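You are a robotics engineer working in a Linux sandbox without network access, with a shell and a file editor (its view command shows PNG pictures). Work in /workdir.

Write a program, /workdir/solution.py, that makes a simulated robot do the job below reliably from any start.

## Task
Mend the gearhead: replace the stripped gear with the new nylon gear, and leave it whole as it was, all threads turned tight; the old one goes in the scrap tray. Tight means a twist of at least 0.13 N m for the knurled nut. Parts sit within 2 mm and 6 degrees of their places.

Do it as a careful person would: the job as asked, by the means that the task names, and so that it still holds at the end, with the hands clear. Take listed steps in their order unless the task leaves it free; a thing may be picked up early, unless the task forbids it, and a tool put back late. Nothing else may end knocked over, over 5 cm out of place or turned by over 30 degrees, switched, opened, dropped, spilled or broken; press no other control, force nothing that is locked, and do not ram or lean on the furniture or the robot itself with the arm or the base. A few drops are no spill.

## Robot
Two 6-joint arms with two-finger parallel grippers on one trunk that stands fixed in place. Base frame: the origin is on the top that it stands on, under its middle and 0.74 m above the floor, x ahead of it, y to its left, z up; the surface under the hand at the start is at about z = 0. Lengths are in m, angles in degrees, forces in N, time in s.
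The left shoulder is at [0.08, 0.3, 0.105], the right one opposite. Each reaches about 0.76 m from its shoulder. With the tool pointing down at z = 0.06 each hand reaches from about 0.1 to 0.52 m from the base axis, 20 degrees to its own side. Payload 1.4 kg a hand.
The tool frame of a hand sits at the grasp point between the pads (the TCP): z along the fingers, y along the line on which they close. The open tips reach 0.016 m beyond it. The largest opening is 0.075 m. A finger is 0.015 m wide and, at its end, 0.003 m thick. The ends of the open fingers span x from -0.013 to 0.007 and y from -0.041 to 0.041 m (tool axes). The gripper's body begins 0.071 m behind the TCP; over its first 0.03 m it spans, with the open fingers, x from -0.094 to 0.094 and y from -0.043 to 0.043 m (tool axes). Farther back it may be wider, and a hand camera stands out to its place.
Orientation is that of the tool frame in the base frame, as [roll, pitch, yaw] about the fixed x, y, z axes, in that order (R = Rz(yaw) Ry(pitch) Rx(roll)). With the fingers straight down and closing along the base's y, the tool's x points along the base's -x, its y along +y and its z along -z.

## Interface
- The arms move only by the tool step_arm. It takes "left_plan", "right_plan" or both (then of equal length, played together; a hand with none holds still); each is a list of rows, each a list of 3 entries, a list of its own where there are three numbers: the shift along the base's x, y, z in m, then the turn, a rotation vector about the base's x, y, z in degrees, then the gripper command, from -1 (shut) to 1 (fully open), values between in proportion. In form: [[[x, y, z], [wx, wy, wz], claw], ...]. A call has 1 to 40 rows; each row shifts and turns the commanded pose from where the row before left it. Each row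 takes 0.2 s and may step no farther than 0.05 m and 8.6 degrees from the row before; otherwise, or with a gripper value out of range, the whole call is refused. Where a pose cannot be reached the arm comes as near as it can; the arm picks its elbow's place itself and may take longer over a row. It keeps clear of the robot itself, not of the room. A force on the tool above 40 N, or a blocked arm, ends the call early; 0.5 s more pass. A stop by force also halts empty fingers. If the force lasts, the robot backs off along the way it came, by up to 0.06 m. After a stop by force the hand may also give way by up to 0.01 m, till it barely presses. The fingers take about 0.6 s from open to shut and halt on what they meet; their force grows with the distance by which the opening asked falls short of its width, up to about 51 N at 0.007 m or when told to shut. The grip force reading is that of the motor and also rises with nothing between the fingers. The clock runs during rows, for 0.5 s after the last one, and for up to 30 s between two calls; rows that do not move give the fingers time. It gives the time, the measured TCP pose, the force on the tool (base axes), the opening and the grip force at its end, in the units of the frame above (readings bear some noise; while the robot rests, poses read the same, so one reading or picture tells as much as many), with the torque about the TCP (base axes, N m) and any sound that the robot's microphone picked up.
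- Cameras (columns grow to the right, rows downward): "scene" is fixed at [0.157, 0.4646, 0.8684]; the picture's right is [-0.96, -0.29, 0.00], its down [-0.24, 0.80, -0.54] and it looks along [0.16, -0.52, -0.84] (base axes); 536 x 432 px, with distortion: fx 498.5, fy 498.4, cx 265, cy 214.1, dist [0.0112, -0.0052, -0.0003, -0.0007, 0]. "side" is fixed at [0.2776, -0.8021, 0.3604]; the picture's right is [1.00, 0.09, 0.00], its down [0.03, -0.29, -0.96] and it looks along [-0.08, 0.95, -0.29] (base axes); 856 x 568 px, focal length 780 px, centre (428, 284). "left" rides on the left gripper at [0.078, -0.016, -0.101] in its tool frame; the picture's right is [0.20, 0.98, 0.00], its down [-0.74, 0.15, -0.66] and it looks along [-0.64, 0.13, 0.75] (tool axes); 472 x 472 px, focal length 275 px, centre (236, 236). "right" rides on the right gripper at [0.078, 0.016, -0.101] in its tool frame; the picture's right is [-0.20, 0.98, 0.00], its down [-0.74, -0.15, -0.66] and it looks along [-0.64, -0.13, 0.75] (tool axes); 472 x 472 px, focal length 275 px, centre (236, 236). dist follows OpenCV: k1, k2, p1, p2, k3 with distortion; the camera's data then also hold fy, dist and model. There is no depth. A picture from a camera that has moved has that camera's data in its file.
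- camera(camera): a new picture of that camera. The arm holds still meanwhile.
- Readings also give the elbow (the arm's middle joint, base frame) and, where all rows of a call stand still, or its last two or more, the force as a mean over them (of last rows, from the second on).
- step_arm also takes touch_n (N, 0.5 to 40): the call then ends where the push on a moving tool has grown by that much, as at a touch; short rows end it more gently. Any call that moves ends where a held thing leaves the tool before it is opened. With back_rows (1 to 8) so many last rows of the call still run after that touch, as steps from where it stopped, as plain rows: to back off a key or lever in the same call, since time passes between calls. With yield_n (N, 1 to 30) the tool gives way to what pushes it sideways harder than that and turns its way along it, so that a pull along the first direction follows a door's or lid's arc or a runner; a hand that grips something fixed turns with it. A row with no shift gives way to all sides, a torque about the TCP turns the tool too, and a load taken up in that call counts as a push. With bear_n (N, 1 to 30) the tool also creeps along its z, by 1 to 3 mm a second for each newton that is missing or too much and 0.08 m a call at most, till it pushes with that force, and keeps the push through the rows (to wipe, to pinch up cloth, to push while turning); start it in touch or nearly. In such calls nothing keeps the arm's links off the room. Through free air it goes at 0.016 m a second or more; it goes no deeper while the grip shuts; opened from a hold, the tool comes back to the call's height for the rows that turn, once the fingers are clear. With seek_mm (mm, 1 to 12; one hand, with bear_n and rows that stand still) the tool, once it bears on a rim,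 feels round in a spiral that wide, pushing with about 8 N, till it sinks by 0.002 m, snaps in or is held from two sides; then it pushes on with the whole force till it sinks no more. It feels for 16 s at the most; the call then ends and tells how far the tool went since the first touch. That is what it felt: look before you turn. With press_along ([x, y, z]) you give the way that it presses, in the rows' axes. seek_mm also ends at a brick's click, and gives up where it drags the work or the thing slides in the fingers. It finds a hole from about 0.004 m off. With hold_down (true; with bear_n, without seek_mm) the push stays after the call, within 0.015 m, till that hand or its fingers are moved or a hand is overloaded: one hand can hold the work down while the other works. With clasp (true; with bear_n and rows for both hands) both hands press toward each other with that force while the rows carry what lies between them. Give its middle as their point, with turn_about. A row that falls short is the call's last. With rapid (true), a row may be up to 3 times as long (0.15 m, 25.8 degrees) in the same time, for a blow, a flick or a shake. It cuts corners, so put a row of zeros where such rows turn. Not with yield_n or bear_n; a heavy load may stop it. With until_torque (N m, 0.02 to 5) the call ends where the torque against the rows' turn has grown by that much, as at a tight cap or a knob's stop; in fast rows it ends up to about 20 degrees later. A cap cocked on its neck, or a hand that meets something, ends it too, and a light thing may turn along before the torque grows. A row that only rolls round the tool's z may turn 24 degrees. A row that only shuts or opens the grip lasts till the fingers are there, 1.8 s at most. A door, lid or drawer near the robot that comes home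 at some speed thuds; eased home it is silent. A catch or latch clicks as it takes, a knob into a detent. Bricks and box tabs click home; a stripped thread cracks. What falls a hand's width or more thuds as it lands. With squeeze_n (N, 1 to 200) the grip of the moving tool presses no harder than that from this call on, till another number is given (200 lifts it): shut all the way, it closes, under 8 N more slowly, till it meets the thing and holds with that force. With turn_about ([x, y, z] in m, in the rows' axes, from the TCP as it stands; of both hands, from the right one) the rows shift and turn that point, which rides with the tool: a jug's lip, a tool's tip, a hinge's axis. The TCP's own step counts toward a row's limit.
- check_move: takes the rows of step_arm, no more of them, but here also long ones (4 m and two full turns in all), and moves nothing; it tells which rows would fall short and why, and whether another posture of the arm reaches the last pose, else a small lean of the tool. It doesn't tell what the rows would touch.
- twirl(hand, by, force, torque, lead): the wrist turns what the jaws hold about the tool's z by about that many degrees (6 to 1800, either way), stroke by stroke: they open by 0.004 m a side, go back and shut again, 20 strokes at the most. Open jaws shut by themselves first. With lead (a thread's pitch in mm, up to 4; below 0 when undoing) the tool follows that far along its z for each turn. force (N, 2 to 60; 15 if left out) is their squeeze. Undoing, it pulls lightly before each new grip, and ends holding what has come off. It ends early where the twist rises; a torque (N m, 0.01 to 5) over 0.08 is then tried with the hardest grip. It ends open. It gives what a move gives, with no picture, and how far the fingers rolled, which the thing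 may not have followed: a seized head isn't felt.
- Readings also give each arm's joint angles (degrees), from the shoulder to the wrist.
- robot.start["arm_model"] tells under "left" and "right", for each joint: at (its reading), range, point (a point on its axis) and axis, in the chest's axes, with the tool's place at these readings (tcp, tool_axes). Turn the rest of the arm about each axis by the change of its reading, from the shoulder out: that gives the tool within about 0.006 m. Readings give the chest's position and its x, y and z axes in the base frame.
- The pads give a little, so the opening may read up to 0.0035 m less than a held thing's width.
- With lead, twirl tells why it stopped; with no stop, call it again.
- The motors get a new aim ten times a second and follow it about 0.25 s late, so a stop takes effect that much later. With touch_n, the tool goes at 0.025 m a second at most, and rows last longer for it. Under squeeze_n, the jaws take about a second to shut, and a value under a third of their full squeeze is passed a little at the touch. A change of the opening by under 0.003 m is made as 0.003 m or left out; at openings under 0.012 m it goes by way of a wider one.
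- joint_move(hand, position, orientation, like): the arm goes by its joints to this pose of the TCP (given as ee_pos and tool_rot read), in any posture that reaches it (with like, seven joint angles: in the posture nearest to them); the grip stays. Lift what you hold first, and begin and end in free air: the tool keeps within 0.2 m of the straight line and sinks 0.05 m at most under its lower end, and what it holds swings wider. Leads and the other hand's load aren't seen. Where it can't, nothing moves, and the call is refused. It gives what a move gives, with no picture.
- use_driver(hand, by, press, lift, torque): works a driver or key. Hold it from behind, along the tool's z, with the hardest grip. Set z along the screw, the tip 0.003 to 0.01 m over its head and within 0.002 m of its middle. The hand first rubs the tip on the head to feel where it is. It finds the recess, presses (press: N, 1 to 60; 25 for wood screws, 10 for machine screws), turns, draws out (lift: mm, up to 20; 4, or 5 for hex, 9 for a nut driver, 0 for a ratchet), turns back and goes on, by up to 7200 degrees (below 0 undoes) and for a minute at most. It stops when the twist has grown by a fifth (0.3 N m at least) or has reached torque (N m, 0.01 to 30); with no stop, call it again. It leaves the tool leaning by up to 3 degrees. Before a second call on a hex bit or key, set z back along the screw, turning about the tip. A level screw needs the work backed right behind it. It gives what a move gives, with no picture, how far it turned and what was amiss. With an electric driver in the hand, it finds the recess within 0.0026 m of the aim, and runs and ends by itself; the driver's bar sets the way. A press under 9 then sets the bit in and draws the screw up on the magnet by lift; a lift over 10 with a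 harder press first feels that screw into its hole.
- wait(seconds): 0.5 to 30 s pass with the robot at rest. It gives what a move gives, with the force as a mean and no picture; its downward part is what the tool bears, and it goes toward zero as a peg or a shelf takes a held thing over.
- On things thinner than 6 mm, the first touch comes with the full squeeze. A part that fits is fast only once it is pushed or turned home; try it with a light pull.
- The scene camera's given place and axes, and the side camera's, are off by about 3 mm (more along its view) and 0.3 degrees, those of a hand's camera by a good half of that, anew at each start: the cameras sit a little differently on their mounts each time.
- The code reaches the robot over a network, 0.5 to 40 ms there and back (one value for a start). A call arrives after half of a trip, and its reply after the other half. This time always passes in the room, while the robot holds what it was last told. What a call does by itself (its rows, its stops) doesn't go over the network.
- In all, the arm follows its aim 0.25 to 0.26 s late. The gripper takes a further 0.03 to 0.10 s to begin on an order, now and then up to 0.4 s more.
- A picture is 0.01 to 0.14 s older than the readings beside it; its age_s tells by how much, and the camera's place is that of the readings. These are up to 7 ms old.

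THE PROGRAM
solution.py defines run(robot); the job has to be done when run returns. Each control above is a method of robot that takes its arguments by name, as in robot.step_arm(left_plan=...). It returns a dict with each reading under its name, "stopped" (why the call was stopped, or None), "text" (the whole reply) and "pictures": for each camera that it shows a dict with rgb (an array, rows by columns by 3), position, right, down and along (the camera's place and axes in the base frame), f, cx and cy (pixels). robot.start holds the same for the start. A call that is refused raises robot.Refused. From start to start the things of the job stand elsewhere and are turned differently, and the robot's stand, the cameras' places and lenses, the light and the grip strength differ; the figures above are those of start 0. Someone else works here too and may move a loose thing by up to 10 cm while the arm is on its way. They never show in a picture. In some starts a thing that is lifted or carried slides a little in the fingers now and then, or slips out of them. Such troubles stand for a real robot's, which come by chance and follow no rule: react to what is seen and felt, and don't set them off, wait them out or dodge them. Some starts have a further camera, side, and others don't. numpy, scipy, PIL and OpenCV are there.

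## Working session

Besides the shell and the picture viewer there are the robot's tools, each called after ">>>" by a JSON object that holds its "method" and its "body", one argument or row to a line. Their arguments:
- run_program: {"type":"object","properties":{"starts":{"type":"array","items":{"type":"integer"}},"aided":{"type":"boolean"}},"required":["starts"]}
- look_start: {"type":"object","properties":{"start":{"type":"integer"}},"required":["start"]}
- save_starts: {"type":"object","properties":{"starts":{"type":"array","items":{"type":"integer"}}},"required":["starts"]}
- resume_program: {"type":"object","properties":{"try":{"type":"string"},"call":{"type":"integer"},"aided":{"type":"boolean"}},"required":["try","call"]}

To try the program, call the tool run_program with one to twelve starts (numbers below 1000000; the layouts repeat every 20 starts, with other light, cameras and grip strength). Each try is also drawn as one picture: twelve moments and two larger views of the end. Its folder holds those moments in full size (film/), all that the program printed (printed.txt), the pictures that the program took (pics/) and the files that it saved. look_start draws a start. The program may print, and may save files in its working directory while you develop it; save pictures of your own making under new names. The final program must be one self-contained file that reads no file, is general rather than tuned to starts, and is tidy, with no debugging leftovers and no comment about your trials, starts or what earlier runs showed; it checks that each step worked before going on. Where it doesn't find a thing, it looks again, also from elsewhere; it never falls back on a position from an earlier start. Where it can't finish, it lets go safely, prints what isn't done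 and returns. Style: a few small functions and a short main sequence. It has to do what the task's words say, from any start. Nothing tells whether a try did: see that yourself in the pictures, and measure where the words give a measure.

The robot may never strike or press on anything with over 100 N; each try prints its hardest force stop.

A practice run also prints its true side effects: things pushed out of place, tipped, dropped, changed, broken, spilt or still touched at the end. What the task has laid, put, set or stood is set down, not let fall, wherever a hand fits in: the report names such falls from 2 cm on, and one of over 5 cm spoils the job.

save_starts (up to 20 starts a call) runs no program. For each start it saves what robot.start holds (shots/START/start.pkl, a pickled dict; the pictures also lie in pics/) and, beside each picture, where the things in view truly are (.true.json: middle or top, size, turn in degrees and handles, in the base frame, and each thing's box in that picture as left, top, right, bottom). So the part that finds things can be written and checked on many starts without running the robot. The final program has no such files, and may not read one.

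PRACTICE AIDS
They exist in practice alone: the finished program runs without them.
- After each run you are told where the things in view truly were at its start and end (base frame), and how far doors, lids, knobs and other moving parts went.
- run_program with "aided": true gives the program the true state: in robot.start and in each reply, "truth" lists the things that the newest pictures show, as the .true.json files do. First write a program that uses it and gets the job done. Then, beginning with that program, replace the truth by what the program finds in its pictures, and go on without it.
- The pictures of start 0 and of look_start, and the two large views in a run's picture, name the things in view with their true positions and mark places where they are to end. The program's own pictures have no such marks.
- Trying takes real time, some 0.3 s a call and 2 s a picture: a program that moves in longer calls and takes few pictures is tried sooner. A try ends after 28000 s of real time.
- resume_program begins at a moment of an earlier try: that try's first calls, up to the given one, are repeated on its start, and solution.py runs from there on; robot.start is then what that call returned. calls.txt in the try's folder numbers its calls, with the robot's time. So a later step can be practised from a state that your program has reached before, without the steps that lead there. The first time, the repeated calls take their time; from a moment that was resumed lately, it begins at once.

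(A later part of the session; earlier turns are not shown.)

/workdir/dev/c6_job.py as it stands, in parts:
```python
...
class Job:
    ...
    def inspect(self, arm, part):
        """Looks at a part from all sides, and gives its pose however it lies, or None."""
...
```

```bash
cd /workdir; cat dev/c2_arm.py; cat dev/c3_model.py
```

```text
# ---------------------------------------------------------------- the arms

OPEN = 75 * MM
SLACK = 10 * MM
TIP = 16 * MM
TRAVEL = 0.125
FINGER = np.array([(6.31, 16.92, -34.01), (6.14, 7.54, -11.16), (6.09, 2.64, 16.28),
                   (5.18, 0.12, 16.40), (-6.34, -0.07, 15.44), (-33.6, 0.97, -15.68)]) * MM
JOINTS = [0, 1, 3, 4, 5, 6]
SHOULDER, PITCH, ROLL = 1, 3, 5
FOLDED = -20 * DEG
PLAY = np.array([0.125, 0, 0, 0.09, 0.08, 0.06]) * DEG
DRIFT = np.array([0.08, 0.06, 0.06, 0.12, 0.12, 0.2]) * DEG
CREEP = np.repeat([0.02, 0.06], 3)
UP = np.eye(6)[2]
STILL = "still"


class Chain:
    """The arm's geometry as its motors read it."""

    def __init__(self, start, side):
        model, chest = start["arm_model"][side], np.array(start["chest position"])
        self.zero = np.array(model["at"])[JOINTS] * DEG
        self.limits = np.array(model["range"])[JOINTS] * DEG
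        self.points = np.array(model["point"])[JOINTS] + chest
        self.axes = np.array(model["axis"])[JOINTS]
        self.tool = pose(model["tcp"] + chest, Rotation.from_matrix(np.transpose(model["tool_axes"])).as_matrix())

    def forward(self, angles):
        """The tool's pose and its derivatives by the joints."""
        T, axes, points = np.eye(4), [], []
        for axis, point, angle in zip(self.axes, self.points, angles - self.zero):
            axes.append(T[:3, :3] @ axis)
            points.append(apply(T, point))
            R = turn(axis * angle)
            T = T @ pose(point - R @ point, R)
        T = T @ self.tool
        return T, np.vstack([np.cross(axes, T[:3, 3] - points).T, np.transpose(axes)])

    def solve(self, T):
        """Joint angles for a tool pose that points about down; None if it is too far off."""
        bearing = np.arctan2(*(T[:3, 3] - self.points[0])[1::-1])
        angles = np.array([0, 15, 105, 60, 90, 0]) * DEG
        angles[[0, ROLL]] = [bearing, wrap(heading(T) - bearing)] * np.sign(self.axes[[0, ROLL], 2])
        for _ in range(40):
            now, J = self.forward(angles)
            miss = gap(T, now)
            if np.abs(miss).max() < 2e-6:
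                return angles
            step = np.linalg.solve(J.T @ J + 1e-6 * np.eye(6), J.T @ miss)
            angles = angles + step * min(1, 0.4 / np.abs(step).max())
        return None


class Arm:
    """One arm. It learns from its camera how far its true pose lies from its readings."""

    def __init__(self, robot, side):
        self.robot, self.side, self.reply = robot, side, robot.start
        self.chain = Chain(robot.start, side)
        self.foot = self.chain.points[0]
        self.base = ring(self.foot, 0.062, 0.16)[:, 0]
        self.aim, self.jaws, self.load, self.stops = self.reading(), OPEN, None, []
        self.angles = self.motors()
        # Errors of the six joints, of the arm's foot (shift, turn) and of the tool's place.
        self.error = np.zeros(15)
        self.spread = np.diag(np.repeat([0.015, 0.035, 0.014, 0.01, 0.0005], 3) ** 2)
        self.looked_at, self.fixes = self.angles, 0
        self.mount = inverse(self.aim) @ View(robot.start["pictures"][side]).pose

    def read(self, name):
        return self.reply[f"{self.side}_{name}"]

    def reading(self):
        return pose(self.read("ee_pos"), Rotation.from_euler("xyz", self.read("tool_rot"), True).as_matrix())

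    def motors(self):
        exact = self.chain.solve(self.reading())
        return np.array(self.read("joint angles"))[JOINTS] * DEG if exact is None else exact

    def within_play(self, angles):
        motors = self.motors()
        return np.clip(angles, motors - PLAY, motors + PLAY)

    def model(self, angles, error):
        T = self.chain.forward(angles + error[:6])[0] @ pose(error[12:])
        return nudge(pose(self.foot), error[6:12]) @ pose(-self.foot) @ T

    def pose(self):
        """Where the tool truly is."""
        return self.model(self.angles, self.error)

    def lag(self):
        """The step from the tool to where it is told to be."""
        return gap(self.aim, self.chain.forward(self.angles)[0])

    def miss(self, T):
        """The step from the tool to a true pose."""
        return gap(self.aim_for(T), self.chain.forward(self.angles)[0])

    def bearing(self, place):
        return np.arctan2(place[1] - self.foot[1], place[0] - self.foot[0])

    def roll(self, T):
        return wrap(heading(T) - self.bearing(T[:3, 3]))

    def facing(self, place, roll=0.0):
        return down(place, self.bearing(place) + roll)

    def angles_for(self, T):
        """The joint readings that put the tool truly at T, and how far the hand must lean out or the arm fold back."""
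        foot = nudge(pose(self.foot), self.error[6:12]) @ pose(-self.foot)
        axis, lean = turn([0, 0, self.bearing(T[:3, 3])]) @ [0, -1, 0], 0.0
        low, high = (self.chain.limits + [DEG, -DEG]).T
        for _ in range(12):
            angles = self.chain.solve(inverse(foot) @ nudge(T, np.r_[0, 0, 0, axis * lean]) @ pose(-self.error[12:]))
            if angles is not None:
                angles = angles - self.error[:6]
                if angles[PITCH] < high[PITCH]:
                    lean += max(0, FOLDED - angles[SHOULDER])
                    return angles.clip(low, high), lean if (low < angles).all() and (angles < high).all() else np.inf
            lean += 8 * DEG if angles is None else 0.5 * (angles[PITCH] - high[PITCH]) + 0.2 * DEG
        return None, np.inf

    def lean(self, *poses):
        return max(self.angles_for(T)[1] for T in poses)

    def stops_near(self, T):
        """How often the hand was stopped at about this place and heading."""
        return sum(norm(gap(T, stop)[:2]) < 0.04 and abs(wrap(heading(T) - heading(stop))) < 40 * DEG
                   for stop in self.stops)

    def aim_for(self, T):
        angles = self.angles_for(T)[0]
        if angles is None:
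            raise Trouble(f"the {self.side} hand cannot reach {T[:3, 3].round(3)}")
        return self.chain.forward(angles)[0]

    def play(self, rows, **options):
        """Runs rows, each a step of the aim and an opening of the jaws."""
        plan = [[step[:3].tolist(), (step[3:] / DEG).tolist(), float(np.clip(2 * jaws / OPEN - 1, -1, 1))]
                for step, jaws in rows]
        self.reply = self.robot.step_arm(**{f"{self.side}_plan": plan}, **options)
        self.angles = self.within_play(self.angles)
        for step, self.jaws in rows:
            self.aim = nudge(self.aim, step)
        stopped = self.reply["stopped"] or any("out of reach" in key for key in self.reply)
        if stopped:
            self.aim = self.reading()
        if self.load is not None and not self.holds(self.load.width):
            raise Mishap(f"the {self.load.name} has slipped from the fingers")
        if stopped:
            self.balk()

    def balk(self):
        self.stops.append(self.pose())
        raise Mishap(f"the {self.side} hand was stopped on its way")

    def holds(self, width):
        return abs(self.read("opening") - width) < max(4 * MM, 0.13 * width)

    def move(self, *items, lead=np.zeros(6), pace=0.045, spin=8.3 * DEG, **options):
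        """Goes through items: true poses, which the aim passes by lead, openings of the jaws and STILL."""
        rows, last, jaws = [], self.aim, self.jaws
        for item in items:
            if isinstance(item, np.ndarray):
                aim = nudge(self.aim_for(item), lead)
                whole, last = gap(aim, last), aim
                count = int(max(norm(whole[:3]) / pace, norm(whole[3:]) / spin)) + 1
                rows += [(whole / count, jaws)] * count
            else:
                jaws = jaws if item is STILL else item
                rows.append((np.zeros(6), jaws))
        for start in range(0, len(rows), 40):
            self.play(rows[start:start + 40], **options)

    def shift(self, step, rows=1):
        self.play([(np.asarray(step) / rows, self.jaws)] * rows)

    def settle(self, T, within=0.7 * MM, tries=4):
        """Creeps onto T against the friction of the joints. Tells whether it was there already."""
        for count in range(tries):
            miss = self.miss(T)
            if norm(miss[:3] * [1, 1, 0.4]) < within and norm(miss[3:]) < 0.8 * DEG:
                return count == 0
            self.shift(0.75 * np.clip(miss, -CREEP, CREEP))
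        return False

    def come_down(self, T):
        """Lowers the open fingers to T, and makes sure that they have not landed on something."""
        self.move(raised(T, 0.004), lead=self.lag(), pace=0.012)
        self.settle(T, MM, 3)
        note("take", self.miss(T)[:3] * 1000)
        if self.miss(T)[2] < -4 * MM:
            self.balk()

    def sink(self, T, pace, push=0.011):
        """Creeps straight down to T. Where it meets something that bears the push, it eases off and tells so."""
        lead = self.lag()
        while self.miss(T)[2] < -0.5 * MM:
            if self.lag()[2] < lead[2] - push:
                self.shift(0.7 * (lead - self.lag()))
                return False
            self.shift(0.6 * np.clip(self.miss(T), -CREEP / 8, CREEP / 8) * [1, 1, 0, 1, 1, 1] - pace * UP)
        return True

    def pull(self):
        """Pulls lightly upward. Tells whether what is held came along; if not, eases off again."""
        height = self.pose()[2, 3]
        self.shift(0.014 * UP, 2)
        note("pull", (self.pose()[2, 3] - height) * 1000)
        if self.pose()[2, 3] > height + 0.0025:
            return True
        self.shift(-0.014 * UP)
        return False

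    def upend(self, start, end):
        """Lets a long thing swing from a light grip at start, tips it past upright and lays it down toward end."""
        across, height = gap(end, start), 0.115 * UP
        pitch = np.r_[0, 0, 0, np.cross(UP[:3], across[:3]) / norm(across) * 50 * DEG]
        arc = [across * (np.sin(angle) - 0.26) / 0.74 + (0.1 * UP + pitch) * np.cos(angle)
               for angle in np.linspace(15, 90, 6) * DEG]
        way = [nudge(start, step) for step in (height, height + pitch, *arc)]
        try:
            self.move(0.0, STILL, *way, pace=0.012, squeeze_n=5)
        finally:
            self.move(OPEN, squeeze_n=200)
        self.move(raised(end, 0.04))

    def way(self, start, end, step=0.04, spin=7 * DEG):
        """Poses from start to end; the wrist rolls the way that its range allows."""
        rolls = [self.roll(start), self.roll(end)]
        tilts = [gap(T, down(T[:3, 3], heading(T))) for T in (start, end)]
        shift, swing = end[:3, 3] - start[:3, 3], wrap(self.bearing(end[:3, 3]) - self.bearing(start[:3, 3]))
        count = int(max(norm(shift) / step, abs(rolls[1] - rolls[0] + swing) / spin)) + 1
        return [nudge(self.facing(start[:3, 3] + s * shift, rolls[0] + s * (rolls[1] - rolls[0])),
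                      tilts[0] + s * (tilts[1] - tilts[0])) for s in np.arange(1, count + 1) / count]

    def travel(self, T, jaws=STILL):
        """Rises, sets the jaws, and goes at a safe height to the pose above T."""
        here = self.pose()
        above = down([*here[:2, 3], max(TRAVEL, here[2, 3])], heading(here))
        if self.load is None:
            self.swing(*self.way(here, above), jaws, *self.way(above, at_height(T, TRAVEL), 0.05, 20 * DEG))
        else:
            self.move(*self.way(here, above), jaws, *self.way(above, at_height(T, TRAVEL)))

    def swing(self, *items, **options):
        self.move(*items, pace=0.07, spin=25 * DEG, rapid=True, **options)

    def fingers(self, sign):
        return FINGER * [1, sign, 1] + [0, sign * self.read("opening") / 2, 0]

    def look(self):
        """A picture from the hand, with the gripper masked."""
        view = View(self.robot.camera(camera=self.side)["pictures"][self.side])
        for sign in (-1, 1):
            points = view.project(self.fingers(sign), self.mount)
            flanks = points[[-1, 0]] + 8 * (points[[-1, 0]] - points[[-2, 1]])
            outline = np.int32(np.vstack([points, flanks]))
            cv2.fillPoly(view.blocked, [outline], 1)
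            cv2.polylines(view.blocked, [outline], True, 1, 5)
        view.blocked[int(view.project(np.array([0, 0, -0.055]), self.mount)[1]):] = 1
        view.pose = self.pose() @ self.mount
        return view

    def find_mount(self):
        """Measures the camera's place on the hand from the open fingers."""
        view = View(self.robot.camera(camera=self.side)["pictures"][self.side])
        outline = np.concatenate([path(self.fingers(sign), 1.5 * MM) for sign in (-1, 1)])
        shift = view.best_shift(view.project(outline, self.mount), 12)
        guess = np.r_[-self.mount[:3, :2] @ (shift / view.focal) * 0.13, 0, 0, 0]
        fit = Fit(view, lambda x: view.project(outline, nudge(self.mount, x)), lambda x: True,
                  doubt(3, 0.12), (6, 4, 3, 2, 1.5, 1.5), guess)
        note("mount", view, fit)
        if fit.share > 0.7:
            self.mount = nudge(self.mount, fit.x)
        return fit.share > 0.7

    def locate(self, view, frame, shape):
        """Corrects the arm's errors from a picture of a known shape that stands at frame."""
        def camera(error):
            return self.model(self.angles, error) @ self.mount

        travel = np.minimum(np.abs(self.angles - self.looked_at) / (10 * DEG), 1)
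        drift = np.diag(np.r_[((0.3 + travel) * DRIFT) ** 2 + 0.6 * PLAY ** 2, np.zeros(9)])
        H = slopes(lambda d: gap(camera(self.error + d), view.pose), 15)
        spreads = [self.spread + drift, self.spread + 25 * drift]
        fits = [view.register(shape, frame, H @ spread @ H.T) for spread in spreads]
        jolted = int(fits[1].count > 1.15 * fits[0].count)
        spread, fit = spreads[jolted], fits[jolted]
        note("locate", view, fit, "JOLTED" * jolted, fits[1 - jolted].count)
        if fit.share < 0.55 or fit.count < 40:
            return False
        prior = H @ spread @ H.T
        gain = spread @ H.T @ np.linalg.inv(prior)
        error = self.error + gain @ fit.x
        for _ in range(3):
            error += gain @ gap(nudge(view.pose, fit.x), camera(error))
        # Most of a joint's correction is where it lies within its play.
        angles = self.within_play(self.angles + 0.7 * (error - self.error)[:6])
        error[:6] -= angles - self.angles
        self.error, self.spread = error, spread - gain @ (prior - fit.spread) @ gain.T
        self.angles = self.looked_at = angles
        self.fixes += 1
        return True


# ---------------------------------------------------------------- the things
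# The gearhead's frame lies on the bench under the middle of its cover, the output shaft toward -y.
# A part's frame lies in the middle of its underside.

AXIS = np.zeros(2)
STUDS = [np.array([x * 19.5, y * 59]) * MM for y in (-1, 1) for x in (-1, 1)]
SHAFT, MIDDLE, INPUT = np.array([[0, -29.8], [0, 0.6], [0, 29.6]]) * MM
BASE_TOP, COVER_TOP = 24 * MM, 53 * MM
HOUSING = [box(AXIS, 0.0445, 0.1047, 0, 0.006), box(AXIS, 0.029, 0.068, 0, BASE_TOP)]
PINS = [(stud, 0.061) for stud in STUDS] + [(SHAFT, 0.036), (MIDDLE, 0.048), (INPUT, 0.041)]
FITTINGS = [box((0, y), 0.0175, 0.012, 0.006, 0.022) for y in (-0.08, 0.08)]
FITTINGS += [drum(pin, 0.003, BASE_TOP, top) for pin, top in PINS]
PINION = 12
TRAY_FLOOR = 4 * MM
ANY_WAY = np.arange(0, 360, 15) * DEG


class Kind:
    """What a thing looks like and how it is held.

    It is made of convex bodies, the widest first, and lies still on the mat at the tilts in rests.
    rim is the border of its patch of colour, and turns are the yaws in which its edges look different.
    The fingers shut to width with the tool at hold from the thing's frame, heading toward one of grips.
    It is free of its pins when it has risen by entry.
    """

    def __init__(self, bodies, edges, rim, colour, turns=(0,), width=0.0, hold=(0, 0, 0), grips=ANY_WAY,
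                 entry=0.0, teeth=0, rests=(0,), dark=False):
        self.bodies, self.hull, self.rests = bodies, np.vstack(bodies), np.array(rests) * DEG
        self.shape, self.rim, self.colour, self.dark, self.turns = Shape(edges), rim, colour, dark, turns
        self.width, self.hold, self.grips, self.entry, self.teeth = width, hold, grips, entry, teeth
        reach = np.linalg.norm(rim[:, 0, :2], axis=1)
        self.round = np.ptp(reach) < MM
        self.margin = min(0.25 * reach.min(), 6 * MM)
        self.yaws = [0] if self.round else np.arange(0, 180, 5) * DEG

    def held(self, grip):
        """The thing's pose in the tool's frame."""
        return inverse(spun(grip) @ down(self.hold, 0))


class Part:
    """A thing of the job: fitted at its seat, loose at its pose, or held at hold in a hand.

    While a tumbled part is held, rest is the frame in it that is to come level onto the mat.
    """

    def __init__(self, name, kind, seat=None, fitted=True):
        self.name, self.kind, self.seat, self.fitted = name, kind, seat, fitted
        self.pose = seat if fitted else None
        self.hold = self.gripped = self.width = self.rest = None

    def has_slid(self):
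        slide = gap(self.hold, self.gripped)
        return norm(slide[:3]) > 1.5 * MM or norm(slide[3:5]) > 3 * DEG

    def hull(self):
        return apply(self.pose, self.kind.hull)

    def bodies(self, T):
        return [apply(T, body) for body in self.kind.bodies]


def cover_edges(z):
    edges = [rectangle(-0.0121, 0.0121, -0.0081, 0.0422, z + 0.0002)]
    for s in (-1, 1):
        edges += [line((s * 0.029, -0.046, z), (s * 0.029, 0.046, z)),
                  line((-0.009, s * 0.068, z), (0.009, s * 0.068, z))]
    return edges


def nut_edges(centre, z):
    return [ring(centre, 0.0092, z + 0.013, 27), ring(centre, 0.003, z + 0.013, 10)]


def cluster(colour, height, dark=False):
    """A gear wheel with a pinion on top."""
    return Kind([drum(AXIS, 0.02, 0, 0.0057), drum(AXIS, 0.0095, 0.0057, height)],
                [teeth(26, 0.0057), teeth(PINION, height), ring(AXIS, 0.003, height, 10)],
                ring(AXIS, 0.0195, 0.006, 20), colour, np.arange(-90, 90, 2) * DEG, 0.0195, (0, 0, 0.023),
                np.arange(15, 360, 30) * DEG, 0.016, 26, (0, 180), dark)


NEW_GEAR, OLD_GEAR, BRASS_GEAR = cluster("pale", 0.0148), cluster("other", 0.0148, True), cluster("other", 0.0128)
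OUTPUT_GEAR = Kind([drum(AXIS, 0.0215, 0.0147, 0.0207), drum(AXIS, 0.0076, 0, 0.0147),
                    drum(AXIS, 0.0038, 0.0207, 0.052)],
                   [apply(spun(np.pi / 28), teeth(28, 0.0207)), ring(AXIS, 0.0038, 0.052, 10)],
                   ring(AXIS, 0.021, 0.021, 20), "other", np.arange(-6, 7, 2) * DEG, 0.0075, (0, 0, 0.042),
                   entry=0.0115, teeth=28, rests=(0, 45, 120), dark=True)
NUT = Kind([drum(AXIS, 0.0093, 0.003, 0.013), drum(AXIS, 0.0056, 0, 0.003)], nut_edges(AXIS, 0),
           ring(AXIS, 0.0092, 0.013), "other", width=0.0175, hold=(0, 0, 0.0215), entry=0.006, rests=(0, 90, 180))
COVER = Kind([box(AXIS, 0.029, 0.068, 0, 0.029)],
             cover_edges(0.029) + [ring(stud, 0.0035, 0.029, 10) for stud in STUDS],
             rectangle(-0.029, 0.029, -0.068, 0.068, 0.029, 0.012), "blue",
             np.add.outer([0, 180], np.arange(-4, 5, 2)).ravel() * DEG, 0.057, (-0.018, 0, 0.028),
             np.array([90, -90]) * DEG, 0.035)
TRAY = Kind([box(AXIS, 0.065, 0.05, 0, 0.035)], [rectangle(-0.065, 0.065, -0.05, 0.05, 0.035)],
            rectangle(-0.065, 0.065, -0.05, 0.05, 0.035, 0.012), "red")


def gearhead_shape(eye, nuts, covered, geared):
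    """The gearhead's edges with these nuts on, with or without its cover and its output gear."""
    edges = [rectangle(-0.0445, 0.0445, -0.1047, 0.1047, 0.0053)]
    blocks = [block(AXIS, 0.0282, 0.067, 0, (COVER_TOP if covered else BASE_TOP) - 0.0005),
              block(AXIS, 0.016, 0.091, 0, 0.017)]
    for s in (-1, 1):
        edges.append(path([(-0.0174, s * 0.07, 0.0177), (-0.0174, s * 0.0916, 0.0177),
                           (0.0174, s * 0.0916, 0.0177), (0.0174, s * 0.07, 0.0177)]))
    if covered:
        edges += cover_edges(COVER_TOP)
    else:
        edges += [post(stud, 0.003, 0.027, 0.056, eye) for stud in STUDS]
        edges += [line((s * 0.0287, -0.058, BASE_TOP), (s * 0.0287, 0.058, BASE_TOP), 4 * MM) for s in (-1, 1)]
        edges += [line((-0.02, s * 0.0675, BASE_TOP), (0.02, s * 0.0675, BASE_TOP)) for s in (-1, 1)]
        edges += [ring(MIDDLE, 0.0023, 0.0473, 10), ring(INPUT, 0.0023, 0.0404, 10)]
        blocks += [block(INPUT, 0.019, 0.019, 0, 0.03), block(MIDDLE, 0.019, 0.019, 0, 0.037)]
    if geared:
        edges.append(ring(SHAFT, 0.0038, 0.0765, 10))
        blocks += [block(SHAFT, 0.004, 0.004, 0, 0.076), block(SHAFT, 0.02, 0.02, 0, 0.045)]
    else:
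        edges.append(ring(SHAFT, 0.005, 0.0244))
    for stud in nuts:
        edges += nut_edges(stud, COVER_TOP)
        blocks.append(block(stud, 0.009, 0.009, 0, 0.065))
    return Shape(edges, blocks)


def find_gearhead(view, tilt=0.01):
    """How well the gearhead shows in a picture whose camera may be off by tilt degrees, and its frame."""
    score, cover = view.search(COVER, np.array([0.3, 0, BASE_TOP]), 0.3)
    if score < 0.3:
        return 0, None
    guesses = np.array([at_height(cover, 0) @ level((x * MM, y * MM, 0), flip)
                        for flip in (0, np.pi) for x in (-3, 3) for y in range(-30, 31, 6)])
    fit = view.measure(gearhead_shape(None, STUDS, True, True), guesses, doubt([10, 10, 2 * tilt], [tilt, tilt, 5]),
                       len(guesses), (4, 3, 2, 1.5, 1.5))
    note("gearhead", view, fit, score)
    return fit.share * (fit.count > 80), level(fit.pose[:3, 3] * [1, 1, 0], heading(fit.pose))
```

```bash
cd /workdir; ls runs | tail -30; tail -80 runs/034_start164/printed.txt | cut -c1-220
```

```text
026_start777006
027_start143
027_start144
027_start145
027_start147
027_start148
027_start149
027_start150
027_start151
027_start152
027_start153
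027_start154
027_start155
028_start155
029_start147
031_start156
031_start157
031_start158
031_start159
031_start160
031_start161
031_start162
031_start163
031_start164
031_start165
031_start166
031_start167
032_start164
033_start164
034_start164
The cover has slipped from the fingers; trying again
TROUBLE the cover cannot be picked up
```

```bash
cd /workdir; ls runs/034_start164; cat dev/devtools.py | head -120; cat dev/show.sh
```

```text
calls.txt
cp00.pkl
film
film.png
fits
log.txt
pics
printed.txt
solution.py
trace.pkl
import pickle,time,os,sys,numpy as np,cv2
np.set_printoptions(precision=3,suppress=True,linewidth=200)
T0=time.time(); LOG=[None]; CNT=[0]; STEP=[-1]; QUIET=[False,False]
def load(run):
    out=[]
    with open('/workdir/runs/%s/trace.pkl'%run,'rb') as f:
        while True:
            try: out.append(pickle.load(f))
            except EOFError: return out
def log(*a):
    if any(QUIET): return
    if LOG[0] is None: LOG[0]=open('log.txt','a',buffering=1)
    print(*a,file=LOG[0])
def note(tag,view=None,fit=None,*more):
    if any(QUIET): return
    if tag=='STEP':
        STEP[0]+=1; checkpoint(view,'%02d'%STEP[0]); return log('=====',more[0].replace('_',' '),more[1])
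    if tag=='LIES':
        part,T,score=more; ims=[]; log('  # LIES',part.name,'score %.2f'%score,(T[:3,3]*1000).round(),'tilt %.0f'%np.degrees(np.arccos(np.clip(T[2,2],-1,1))),'views',len(view))
        for v in view:
            im=v.rgb[...,::-1].copy()
            for b in part.bodies(T): cv2.polylines(im,[cv2.convexHull(np.int32(v.project(b)*8))],True,(0,0,255),1,cv2.LINE_AA,3)
            ims.append(im[:380])
        os.makedirs('fits',exist_ok=True); cv2.imwrite('fits/%03d_lies.jpg'%CNT[0],np.hstack(ims)); return
    if fit is None: return log('  #',tag,*[np.round(v,2) if isinstance(v,(float,np.ndarray)) else v for v in (view if isinstance(view,tuple) else (view,))])
    log('  #',tag,'share %.2f n %d'%(fit.share,fit.count),np.round(fit.x*1000,1),*more)
    im=cv2.resize(view.rgb[...,::-1],None,fx=2,fy=2,interpolation=cv2.INTER_CUBIC).copy()
    for p,s,h in zip(fit.pixels,fit.seen,fit.hit):
        if s: cv2.circle(im,tuple(np.int32(np.clip((p+.5)*16,-1e5,1e5))),8,(0,0,255) if h else (255,0,255),-1,cv2.LINE_AA,3)
    os.makedirs('fits',exist_ok=True); cv2.imwrite('fits/%03d_%s.jpg'%(CNT[0],tag.replace(' ','_')),im[:720])
def brief(t):
    return ' | '.join('%s %s t%s y%s'%(x['name'][:14],(np.array(x['centre'])*1000).round().astype(int).tolist(),x['tilt'],int(x['yaw'])) for x in t if 'centre' in x and x['name'].split()[-1] in('nut','gear','cover'))
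class Spy:
    def __init__(s,r,replay=None):
        s.r=r; s.start=r.start; s.Refused=r.Refused; s.f=open('trace.pkl','wb'); s.tr=None; s.old=[]
        if replay:
            s.old=load(replay[0])[:replay[1]+1]; s.start=s.old.pop(0)[2]; QUIET[0]=True
        pickle.dump(('start',{},s.start),s.f); s.last=s.start
    def __getattr__(s,name):
        def f(**kw):
            t=time.time(); CNT[0]+=1
            if not s.old: QUIET[0]=False
            try:
                if s.old:
                    n,kw0,r=s.old.pop(0)
                    if n!=name: QUIET[0]=False; log('REPLAY MISMATCH',CNT[0],n,name); raise SystemExit('replay mismatch')
                    kw=kw0
                else: r=getattr(s.r,name)(**kw)
            except s.Refused as e: log(CNT[0],name,'REFUSED',e); raise
            s.last=r
            pickle.dump((name,kw,{k:v for k,v in r.items() if k!='text'}),s.f); s.f.flush()
            h=kw.get('hand') or ('left' if 'left_plan' in kw else 'right')
            o={k:(round(v,3) if isinstance(v,float) else v) for k,v in kw.items() if not k.endswith('plan')}
            if name=='camera': log(CNT[0],name,kw['camera'])
            else:
                pl=kw.get(h+'_plan'); d=''
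                if pl: d='n%d d%s w%s g%.1f'%(len(pl),(np.sum([x[0] for x in pl],0)*1000).round(1),np.sum([x[1] for x in pl],0).round(1),(pl[-1][2]+1)*37.5)
                ex=[f'{k}: {v}' for k,v in r.items() if k not in ('text','truth','pictures','stopped','clock') and not k.startswith(('left_','right_','chest')) and 'joints allow' not in k]
                o.pop('rapid',0)
                if 'clock' in r: log(CNT[0],name[:4],h[0],d,o or '','-> t%.0f/%.0f'%(r['clock'],time.time()-T0),(np.array(r[h+'_ee_pos'])*1000).round(1),'F',r.get(h+'_mean force',r[h+'_wrist_force']),'Mz',r[h+'_moment'][2],'o%.1f gf%.0f'%(r[h+'_opening']*1000,r[h+'_finger_force']),r['stopped'] or '',*ex)
                else: log(CNT[0],name,o,*ex)
            if r.get('truth'):
                b=set(brief(r['truth']).split(' | '))
                if s.tr is not None and b-s.tr: log('     truth:',' | '.join(sorted(b-s.tr)))
                s.tr=b
            return r
        return f
def save(name,obj): pickle.dump(obj,open(name+'.pkl','wb'))
ARM=('aim','jaws','error','spread','looked_at','fixes','mount','angles')
def checkpoint(job,name):
    st=dict(call=CNT[0],start=job.robot.start,frame=job.frame,bare=job.bench.bare,resting=[a.side for a in job.resting],
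        arms={a.side:({k:getattr(a,k) for k in ARM},{k:v for k,v in a.reply.items() if k!='pictures'},None if a.load is None else job.parts.index(a.load)) for a in job.arms},
        parts=[(p.name,p.pose,p.fitted,p.hold,p.seat) for p in job.parts])
    pickle.dump(st,open('cp%s.pkl'%name,'wb')); log('=== checkpoint',name,'after call',CNT[0])
def restore(Job,spy,path):
    st=pickle.load(open('/workdir/runs/'+path+'.pkl','rb')); spy.start=st['start']; CNT[0]=st['call']
    job=Job(spy); job.frame=st['frame']; job.bench.bare=st['bare']; job.lay_out()
    for p,(n,ps,f,h,seat) in zip(job.parts,st['parts']):
        assert p.name==n,(p.name,n); p.pose,p.fitted,p.hold=ps,f,h
        if seat is not None: p.seat=seat
    for a in job.arms:
        d,a.reply,l=st['arms'][a.side]; a.__dict__.update(d); a.load=None if l is None else job.parts[l]
        if a.side in st['resting']: job.resting.add(a)
        else: job.active=a
    return job
#!/bin/bash
# show.sh run [from [to]] : compact log
awk -v a=${2:-0} -v b=${3:-99999} '/^[0-9]+ /{n=$1} n>=a&&n<=b' /workdir/runs/$1/log.txt | sed -E 's/knurled //g; s/ +/ /g; s/\[ /[/g; s/stopped in row.*//; s/gearhead //g' | cut -c1-${W:-170}
```

```bash
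cd /workdir; bash dev/show.sh 034_start164 318 420 | grep -v "# at\|# locate" | cut -c1-190 | head -150
```

```text
318 step r n1 d[0.5 -0.3 -3. ] w[-0.1 -0.1 0.1] g0.0 -> t495/102 [374.5 -102.6 33.9] F [-0.3, -0.3, -0.7] Mz -0.06 o57.8 gf51 
 truth: cover [374, -98, 24] t0 y91
319 step r n1 d[-0.2 -0.5 -3. ] w[-0.2 0. -0.1] g0.0 -> t496/104 [373.9 -103.5 31. ] F [2.0, 0.9, -1.9] Mz 0.01 o57.8 gf51 
 truth: cover [374, -99, 21] t0 y91
320 step r n1 d[0.2 -0.2 -3. ] w[-0.2 0. -0.1] g0.0 -> t497/106 [373.7 -104.5 29.2] F [-0.3, -0.8, -1.5] Mz -0.01 o57.8 gf51 
 truth: cover [374, -99, 19] t0 y91
321 step r n1 d[0.4 0.4 -3. ] w[-0. 0. -0.1] g0.0 -> t497/108 [375. -104. 27.2] F [-0.3, -0.2, -1.9] Mz 0.0 o57.8 gf51 
 truth: cover [374, -99, 18] t0 y91
322 step r n1 d[-0.4 0.1 -3. ] w[-0. 0.1 -0.1] g0.0 -> t498/109 [375.1 -104.1 26.4] F [-1.7, -0.6, 1.8] Mz 0.01 o57.8 gf51 
 truth: cover [375, -99, 17] t0 y91
323 step r n1 d[-0.4 0.1 -3. ] w[-0.1 0.1 -0.1] g0.0 -> t499/111 [375.1 -104. 26.4] F [0.5, 0.5, 0.9] Mz -0.01 o57.8 gf51 
324 step r n1 d[1. -0.1 5.9] w[0.4 -0.4 0.4] g0.0 -> t500/113 [375.2 -104.5 26.9] F [-0.1, 0.2, -2.3] Mz 0.02 o57.8 gf51 
 # set down 0.96
325 step r n3 d[0.5 -0.1 29.9] w[0. 0. 0.] g67.8 -> t501/115 [375.4 -103.6 55.3] F [-1.4, -1.3, -2.0] Mz 0.02 o67.7 gf0 
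 truth: cover [375, -99, 17] t0 y90
326 step r n6 d[-0.7 0.1 65.3] w[0.9 1.8 41. ] g75.0 -> t503/118 [376.8 -105.8 123.6] F [3.3, 1.8, 1.4] Mz -0.04 o74.9 gf0 
327 camera right
328 step r n5 d[-0.4 1.4 1. ] w[-1.3 -0.7 -50. ] g75.0 -> t505/121 [376.5 -102.5 126. ] F [1.6, 1.8, 0.6] Mz 0.07 o74.9 gf0 
329 camera right
330 step r n5 d[0.1 1.7 -0.2] w[-0.4 -1.2 -50.1] g75.0 -> t506/124 [375.8 -101.5 127. ] F [1.0, 0.8, 0.7] Mz 0.01 o74.9 gf0 
331 camera right
332 step r n5 d[0.8 0.9 -0.5] w[-1.3 0.5 -50. ] g75.0 -> t508/127 [376.9 -100.7 123.5] F [-4.4, -1.5, -1.8] Mz -0.01 o74.9 gf0 
333 camera right
334 step r n5 d[0.7 -0.7 -1.3] w[-1.5 -0.6 -50. ] g75.0 -> t510/131 [377.6 -101.6 122.3] F [3.5, 3.9, 2.9] Mz 0.02 o74.9 gf0 
335 camera right
 # LIES cover score 0.79 [381. -104. 0.] tilt 0 views 5
 # pinch 0.34 [380.8 -104.31 27.24] [-0. 0. -1.] 0.06 0.0
 # hollow 2.0 26 1.0
336 step r n10 d[-1.8 -1.9 1.6] w[4.3 1.5 159.4] g73.0 -> t516/146 [377.5 -104.2 123.5] F [3.0, 1.7, 1.0] Mz 0.01 o74.9 gf0 
337 camera right
338 step r n2 d[-3.3 0.1 -61.9] w[0.3 -0.2 0.6] g73.0 -> t517/148 [373.6 -104.7 62.4] F [4.0, 3.9, 1.5] Mz -0.05 o74.9 gf0 
339 camera right
340 step r n3 d[0.5 0.9 -31.7] w[0. -0.1 0.1] g73.0 -> t518/152 [374.1 -102.3 34. ] F [3.5, 2.6, 1.2] Mz 0.02 o74.9 gf0 
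341 step r n1 d[0.2 -1.3 -5.4] w[-0.3 0.3 -0.2] g73.0 -> t519/153 [373.4 -104.1 28.9] F [-0.2, -0.5, 0.5] Mz 0.02 o74.9 gf0 
342 step r n1 d[1.1 -0.6 -1.6] w[-0. -0. -0.2] g73.0 -> t520/155 [374.5 -104.3 27.8] F [1.5, 0.6, 0.2] Mz 0.01 o74.9 gf0 
343 step r n1 d[0.5 -0.8 -0.8] w[-0.1 0.1 -0.2] g73.0 -> t521/156 [374.7 -104.7 26.4] F [0.7, 1.0, 0.4] Mz -0.03 o74.9 gf0 
 # take [0.49 -0.68 0.35]
344 step r n2 d[0. 0. 0.] w[0. 0. 0.] g0.0 -> t522/158 [375. -104.6 26.1] F [0.05, 0.48, 1.16] Mz 0.0 o57.8 gf51 
 truth: cover [374, -99, 17] t0 y90
345 camera right
346 step r n10 d[0.8 -0.1 44.9] w[0. 0. -0.] g0.0 -> t524/166 [375. -105.8 58.8] F [-0.9, -0.9, -3.0] Mz 0.0 o57.8 gf51 
 truth: cover [375, -99, 49] t1 y90
 # carry [60.37 60.37]
347 step r n2 d[-1.5 3.1 -8. ] w[-0. -0.3 -0.5] g0.0 -> t525/169 [374.6 -103. 55.9] F [1.8, 0.6, -2.6] Mz -0.02 o57.8 gf51 
 truth: cover [375, -98, 46] t1 y90
348 camera right
 # spot [380. -104. 0.] 0 525
349 step r n1 d[-1.5 0.6 -22.2] w[0.2 -1. 0. ] g0.0 -> t526/172 [371.2 -102.9 32.4] F [1.9, 1.6, -2.9] Mz 0.04 o57.8 gf51 
 truth: cover [371, -98, 23] t0 y90
350 step r n1 d[1.1 0.1 -3. ] w[-0.2 -0.2 -0.1] g0.0 -> t527/174 [372.3 -102. 31.9] F [2.8, 0.9, -1.9] Mz 0.04 o57.8 gf51 
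 truth: cover [372, -98, 23] t0 y89
351 step r n1 d[0.5 -0.4 -3. ] w[-0.2 0.1 0.2] g0.0 -> t528/176 [373.2 -101.7 30. ] F [0.5, 1.0, -2.1] Mz 0.0 o57.8 gf51 
 truth: cover [373, -97, 21] t0 y90
352 step r n1 d[0. -0.6 -3. ] w[-0.2 0.2 0.1] g0.0 -> t528/178 [372.7 -102.9 26.5] F [-1.7, -1.5, -3.2] Mz 0.01 o57.8 gf51 
 truth: cover [373, -98, 17] t0 y90
353 step r n1 d[0.4 -0.3 -3. ] w[0. -0.1 0.1] g0.0 -> t529/181 [373.2 -102.6 26.3] F [-0.5, -0.9, 0.6] Mz 0.02 o57.8 gf51 
354 step r n1 d[0.2 -0.4 -3. ] w[-0. -0. 0.1] g0.0 -> t530/183 [372.9 -101.9 26.3] F [0.9, 0.6, 3.1] Mz -0.01 o57.8 gf51 
355 step r n1 d[-0.5 1.8 6.2] w[0.2 -0.2 -0.4] g0.0 -> t531/185 [372.4 -102. 26.7] F [0.6, -0.9, -2.9] Mz 0.03 o57.8 gf51 
 # set down 0.88
356 step r n3 d[0.5 -0.1 29.9] w[0. 0. -0.] g67.8 -> t532/188 [373.9 -101.4 55.4] F [-0.8, -0.6, -0.2] Mz -0.03 o67.7 gf0 
 truth: cover [372, -98, 17] t0 y90
357 step r n4 d[-0.9 -18.6 65.4] w[0.2 1.2 -0.2] g75.0 -> t534/191 [373.7 -119. 123. ] F [3.3, 2.3, 1.2] Mz 0.01 o74.9 gf0 
358 camera right
 # search cover 0.02 0.99966675
 # cover share 0.89 n 141 [-0.4 0.2 0.3 -0.2 -0.3 0.6] [378.503 -102.651 0.327] -179.96495344422144
359 step r n5 d[0.2 17. -0.6] w[1.1 0.6 41.5] g75.0 -> t535/195 [375.8 -104. 122.8] F [-0.5, 0.4, -0.5] Mz -0.05 o74.9 gf0 
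360 camera right
361 step r n5 d[-0.5 1.4 1. ] w[-1.4 -0.7 -49.9] g75.0 -> t537/198 [373.3 -101.3 125.9] F [-5.2, -2.3, -1.7] Mz 0.02 o74.9 gf0 
362 camera right
363 step r n5 d[-0.2 1.8 -0.1] w[-0.5 -1.1 -50.1] g75.0 -> t539/201 [373.5 -99.4 126.9] F [2.9, 1.3, 1.0] Mz 0.03 o74.9 gf0 
364 camera right
365 step r n5 d[1. 0.7 -0.3] w[-1.4 0.4 -50. ] g75.0 -> t540/204 [374.8 -98.7 122.4] F [-4.3, -2.0, -1.3] Mz 0.05 o74.9 gf0 
366 camera right
367 step r n5 d[0.6 -0.7 -1.4] w[-1.6 -0.6 -50. ] g75.0 -> t542/208 [375.8 -98.7 121.9] F [3.7, 0.9, 1.2] Mz 0.03 o74.9 gf0 
368 camera right
 # LIES cover score 0.79 [379. -103. 0.] tilt 0 views 5
 # pinch 0.32 [378.81 -102.96 27.05] [-0. 0. -1.] 0.06 0.0
 # hollow 2.46875 26 1.0
369 step r n10 d[-1.2 -2.5 1.9] w[4. 1.6 158.3] g73.0 -> t548/220 [375. -102.3 124.4] F [4.3, 4.2, 1.9] Mz -0.01 o74.9 gf0 
370 camera right
371 step r n2 d[-2.8 -0.4 -62.7] w[0.3 -0. 0.7] g73.0 -> t549/223 [372.5 -103.2 63.7] F [1.6, 0.6, 1.3] Mz -0.01 o74.9 gf0 
372 camera right
373 step r n3 d[-0.1 0.7 -33.1] w[-0.1 0.2 0.1] g73.0 -> t550/226 [371.5 -103.1 33.1] F [0.8, 0.0, 1.2] Mz -0.01 o74.9 gf0 
374 step r n1 d[0.5 0.6 -4.9] w[-0. -0. -0.1] g73.0 -> t551/227 [372.4 -101.9 27.5] F [-1.5, -0.7, 0.1] Mz -0.04 o74.9 gf0 
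 # take [-0.22 -0.42 -0.91]
375 step r n2 d[0. 0. 0.] w[0. 0. 0.] g0.0 -> t552/230 [372.4 -101.9 26.3] F [1.18, 0.76, 1.03] Mz 0.04 o57.8 gf51 
 truth: cover [373, -98, 17] t0 y90
376 camera right
377 step r n10 d[0.8 -0.1 44.9] w[0. 0. -0.] g0.0 -> t555/237 [373.3 -102.3 60.8] F [-0.5, -1.4, -3.3] Mz 0.02 o57.8 gf51 
 truth: cover [374, -97, 51] t1 y90
 # carry [60.96 60.96]
378 step r n2 d[1.8 -0.9 -8.4] w[-0. -0.3 -0.4] g0.0 -> t556/239 [374.4 -102.3 55. ] F [1.8, 1.9, -2.0] Mz -0.03 o57.8 gf51 
 truth: cover [373, -96, 45] t1 y90
379 camera right
 # spot [380. -104. 0.] 0 525
380 step r n1 d[-0.1 -1.7 -20.8] w[0.4 -0.8 -0.1] g0.0 -> t557/242 [372.7 -103.4 34.6] F [1.1, 0.7, -1.9] Mz 0.0 o57.8 gf52 
 truth: cover [372, -98, 25] t0 y90
381 step r n1 d[0.7 -0.3 -3. ] w[-0. -0.1 -0. ] g0.0 -> t557/244 [373.2 -103.5 32.7] F [-1.3, 0.1, -2.3] Mz -0.03 o57.8 gf51 
 truth: cover [372, -97, 23] t0 y90
382 step r n1 d[0.5 -0.3 -3. ] w[-0.1 -0.1 -0. ] g0.0 -> t558/245 [373.5 -103.6 31.3] F [0.5, 1.9, -1.7] Mz -0.01 o57.8 gf51 
 truth: cover [373, -97, 22] t0 y90
383 step r n1 d[0.4 -0.3 -3. ] w[-0.2 0. -0. ] g0.0 -> t559/247 [374.6 -103.6 29.4] F [-0.1, -0.2, -1.4] Mz -0.02 o57.8 gf51 
 truth: cover [374, -97, 20] t1 y90
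384 step r n1 d[-0.3 -0.3 -3. ] w[-0.3 0.2 0. ] g0.0 -> t560/249 [374.3 -104.6 26.9] F [-2.5, -2.0, -1.1] Mz -0.06 o57.8 gf51 
 truth: cover [374, -99, 18] t1 y90
385 step r n1 d[-0.1 0.2 -3. ] w[-0.2 0.2 0. ] g0.0 -> t560/251 [373.6 -103.5 26.6] F [-3.0, -3.3, 0.4] Mz 0.01 o57.8 gf52 
 truth: cover [374, -99, 17] t0 y90
386 step r n1 d[0.5 0.4 4.8] w[0.5 -0.5 -0. ] g0.0 -> t561/252 [374.2 -104.3 26.8] F [0.1, -0.7, -2.3] Mz -0.03 o57.8 gf51 
 # set down 0.5
387 step r n3 d[0.5 -0.1 29.9] w[0. 0. 0.] g67.8 -> t562/254 [376. -104.3 57.1] F [0.1, -0.7, -1.0] Mz 0.01 o67.7 gf0 
388 step r n4 d[-0.6 -15.9 65. ] w[-0.3 1.1 0. ] g75.0 -> t564/257 [375.8 -119.4 124. ] F [4.6, 3.9, 2.0] Mz 0.0 o74.9 gf0 
389 camera right
 # search cover 0.02 0.99966675
 # cover share 0.84 n 132 [-0.6 0.8 0.2 -0.3 -0.3 3.7] [379.731 -103.481 0.204] -179.7888747679593
390 step r n5 d[-0.1 17. -0.7] w[1.1 0.6 41.4] g75.0 -> t566/260 [377. -105.3 123.4] F [-3.4, -2.2, -1.8] Mz -0.05 o74.9 gf0 
391 camera right
392 step r n5 d[-0.6 1.3 0.9] w[-1.4 -0.7 -49.9] g75.0 -> t568/263 [375.6 -101.9 127. ] F [3.4, 2.6, 0.9] Mz 0.02 o74.9 gf0 
393 camera right
394 step r n5 d[0. 2. 0.1] w[-0.4 -1.1 -50.2] g75.0 -> t570/267 [374.9 -100.3 127.2] F [-4.0, -2.9, -3.1] Mz 0.03 o74.9 gf0 
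395 camera right
396 step r n5 d[0.7 0.8 -0.6] w[-1.3 0.6 -49.9] g75.0 -> t571/270 [375.8 -99.4 124.4] F [-3.6, -1.8, -2.4] Mz 0.03 o74.9 gf0 
397 camera right
398 step r n5 d[0.6 -0.7 -1.4] w[-1.6 -0.6 -50. ] g75.0 -> t573/274 [377.2 -99.7 122.9] F [1.4, 1.1, 0.2] Mz 0.06 o74.9 gf0 
399 camera right
 # LIES cover score 0.79 [380. -104. 0.] tilt 0 views 5
 # pinch 0.33 [379.74 -104.17 27.45] [0. 0. -1.] 0.06 0.0
 # hollow 2.0 26 1.0
400 step r n10 d[-1.8 -2.8 1.8] w[4. 1.2 158.7] g73.0 -> t579/285 [377. -105.2 124.4] F [3.8, 3.4, 1.3] Mz -0.04 o74.9 gf0 
401 camera right
402 step r n2 d[-3.3 0.1 -62.8] w[0.3 -0.3 0.6] g73.0 -> t580/288 [373.7 -104.4 62.9] F [2.7, 1.8, 1.0] Mz -0.04 o74.9 gf0 
403 camera right
404 step r n3 d[-0.5 0.6 -32.3] w[0. -0. 0.2] g73.0 -> t581/291 [372.5 -102.5 34.1] F [3.3, 1.0, 0.9] Mz 0.01 o74.9 gf0 
405 step r n1 d[0.4 -1. -5.6] w[-0.4 0.4 -0.2] g73.0 -> t582/292 [371.2 -103.6 26.1] F [-0.7, -1.4, 0.2] Mz -0.02 o74.9 gf0 
406 step r n1 d[1.5 -0.2 0.4] w[0.2 -0.3 -0.2] g73.0 -> t583/293 [373.4 -103.7 25.6] F [-1.5, -0.7, 0.8] Mz 0.03 o74.9 gf0 
407 step r n1 d[0.4 -1. 0.8] w[-0. 0. -0.3] g73.0 -> t584/294 [373.3 -104. 26. ] F [2.5, 1.2, -0.1] Mz 0.0 o74.9 gf0 
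 # take [0.46 -1.33 0.67]
408 step r n2 d[0. 0. 0.] w[0. 0. 0.] g0.0 -> t585/298 [373.6 -104.2 25.7] F [0.02, 0.25, -0.08] Mz 0.0 o57.8 gf51 
 truth: cover [373, -99, 17] t0 y90
409 camera right
410 step r n10 d[0.8 -0.1 44.9] w[0. 0. -0.] g0.0 -> t588/304 [373.8 -104.8 61.1] F [0.2, 1.0, -3.5] Mz -0.01 o57.8 gf51 
 truth: cover [374, -99, 52] t1 y90
 # carry [59.69 59.69]
411 step r n2 d[0.2 3.1 -10.8] w[-0.2 0.2 -0.1] g0.0 -> t589/307 [373.9 -102.3 58. ] F [-0.5, -0.8, -1.9] Mz -0.01 o57.8 gf51 
 truth: cover [374, -97, 49] t1 y90
412 camera right
 # spot [380. -104. 0.] 0 525
413 step r n1 d[-0.8 -0.2 -24.9] w[0.1 -0.5 -0. ] g0.0 -> t590/310 [373.2 -101.4 32.8] F [2.8, 1.1, -1.1] Mz 0.01 o57.8 gf51 
 truth: cover [373, -97, 23] t1 y90
414 step r n1 d[-0.3 -0.4 -3. ] w[-0.1 -0. 0.1] g0.0 -> t590/311 [372.4 -101.7 29.7] F [-2.7, -2.6, -2.6] Mz 0.04 o57.8 gf51 
 truth: cover [373, -98, 21] t1 y90
```

```bash
cd /workdir/dev; cat ed.py; grep -n "self.holds(" c6_job.py; grep -n "SPAN" c*.py
python3 - <<'E'
from ed import *
import inspect
print(inspect.getsource(sub))
E
```

```text
def sub(f,a,b):
    s=open(f).read(); assert s.count(a)==1,(f,a,s.count(a)); open(f,'w').write(s.replace(a,b))
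def cut(f,a,b,new):
    s=open(f).read(); i=s.index(a); j=s.index(b,i) if b else len(s); open(f,'w').write(s[:i]+new+s[j:])
250:        for hold in holds or self.holds(arm, part):
444:        return self.along(arm, [part.seat @ inverse(hold) for hold in self.holds(arm, part)])
c5_nut.py:5:SPAN = 116 * DEG
c5_nut.py:17:        self.low, self.high = (sign * next((span for span in SPAN - np.arange(0, 60, 4) * DEG
c6_job.py:245:        return [hold for hold in holds if part.kind.round or abs(arm.roll(part.seat @ inverse(hold))) < SPAN]
def sub(f,a,b):
    s=open(f).read(); assert s.count(a)==1,(f,a,s.count(a)); open(f,'w').write(s.replace(a,b))
```

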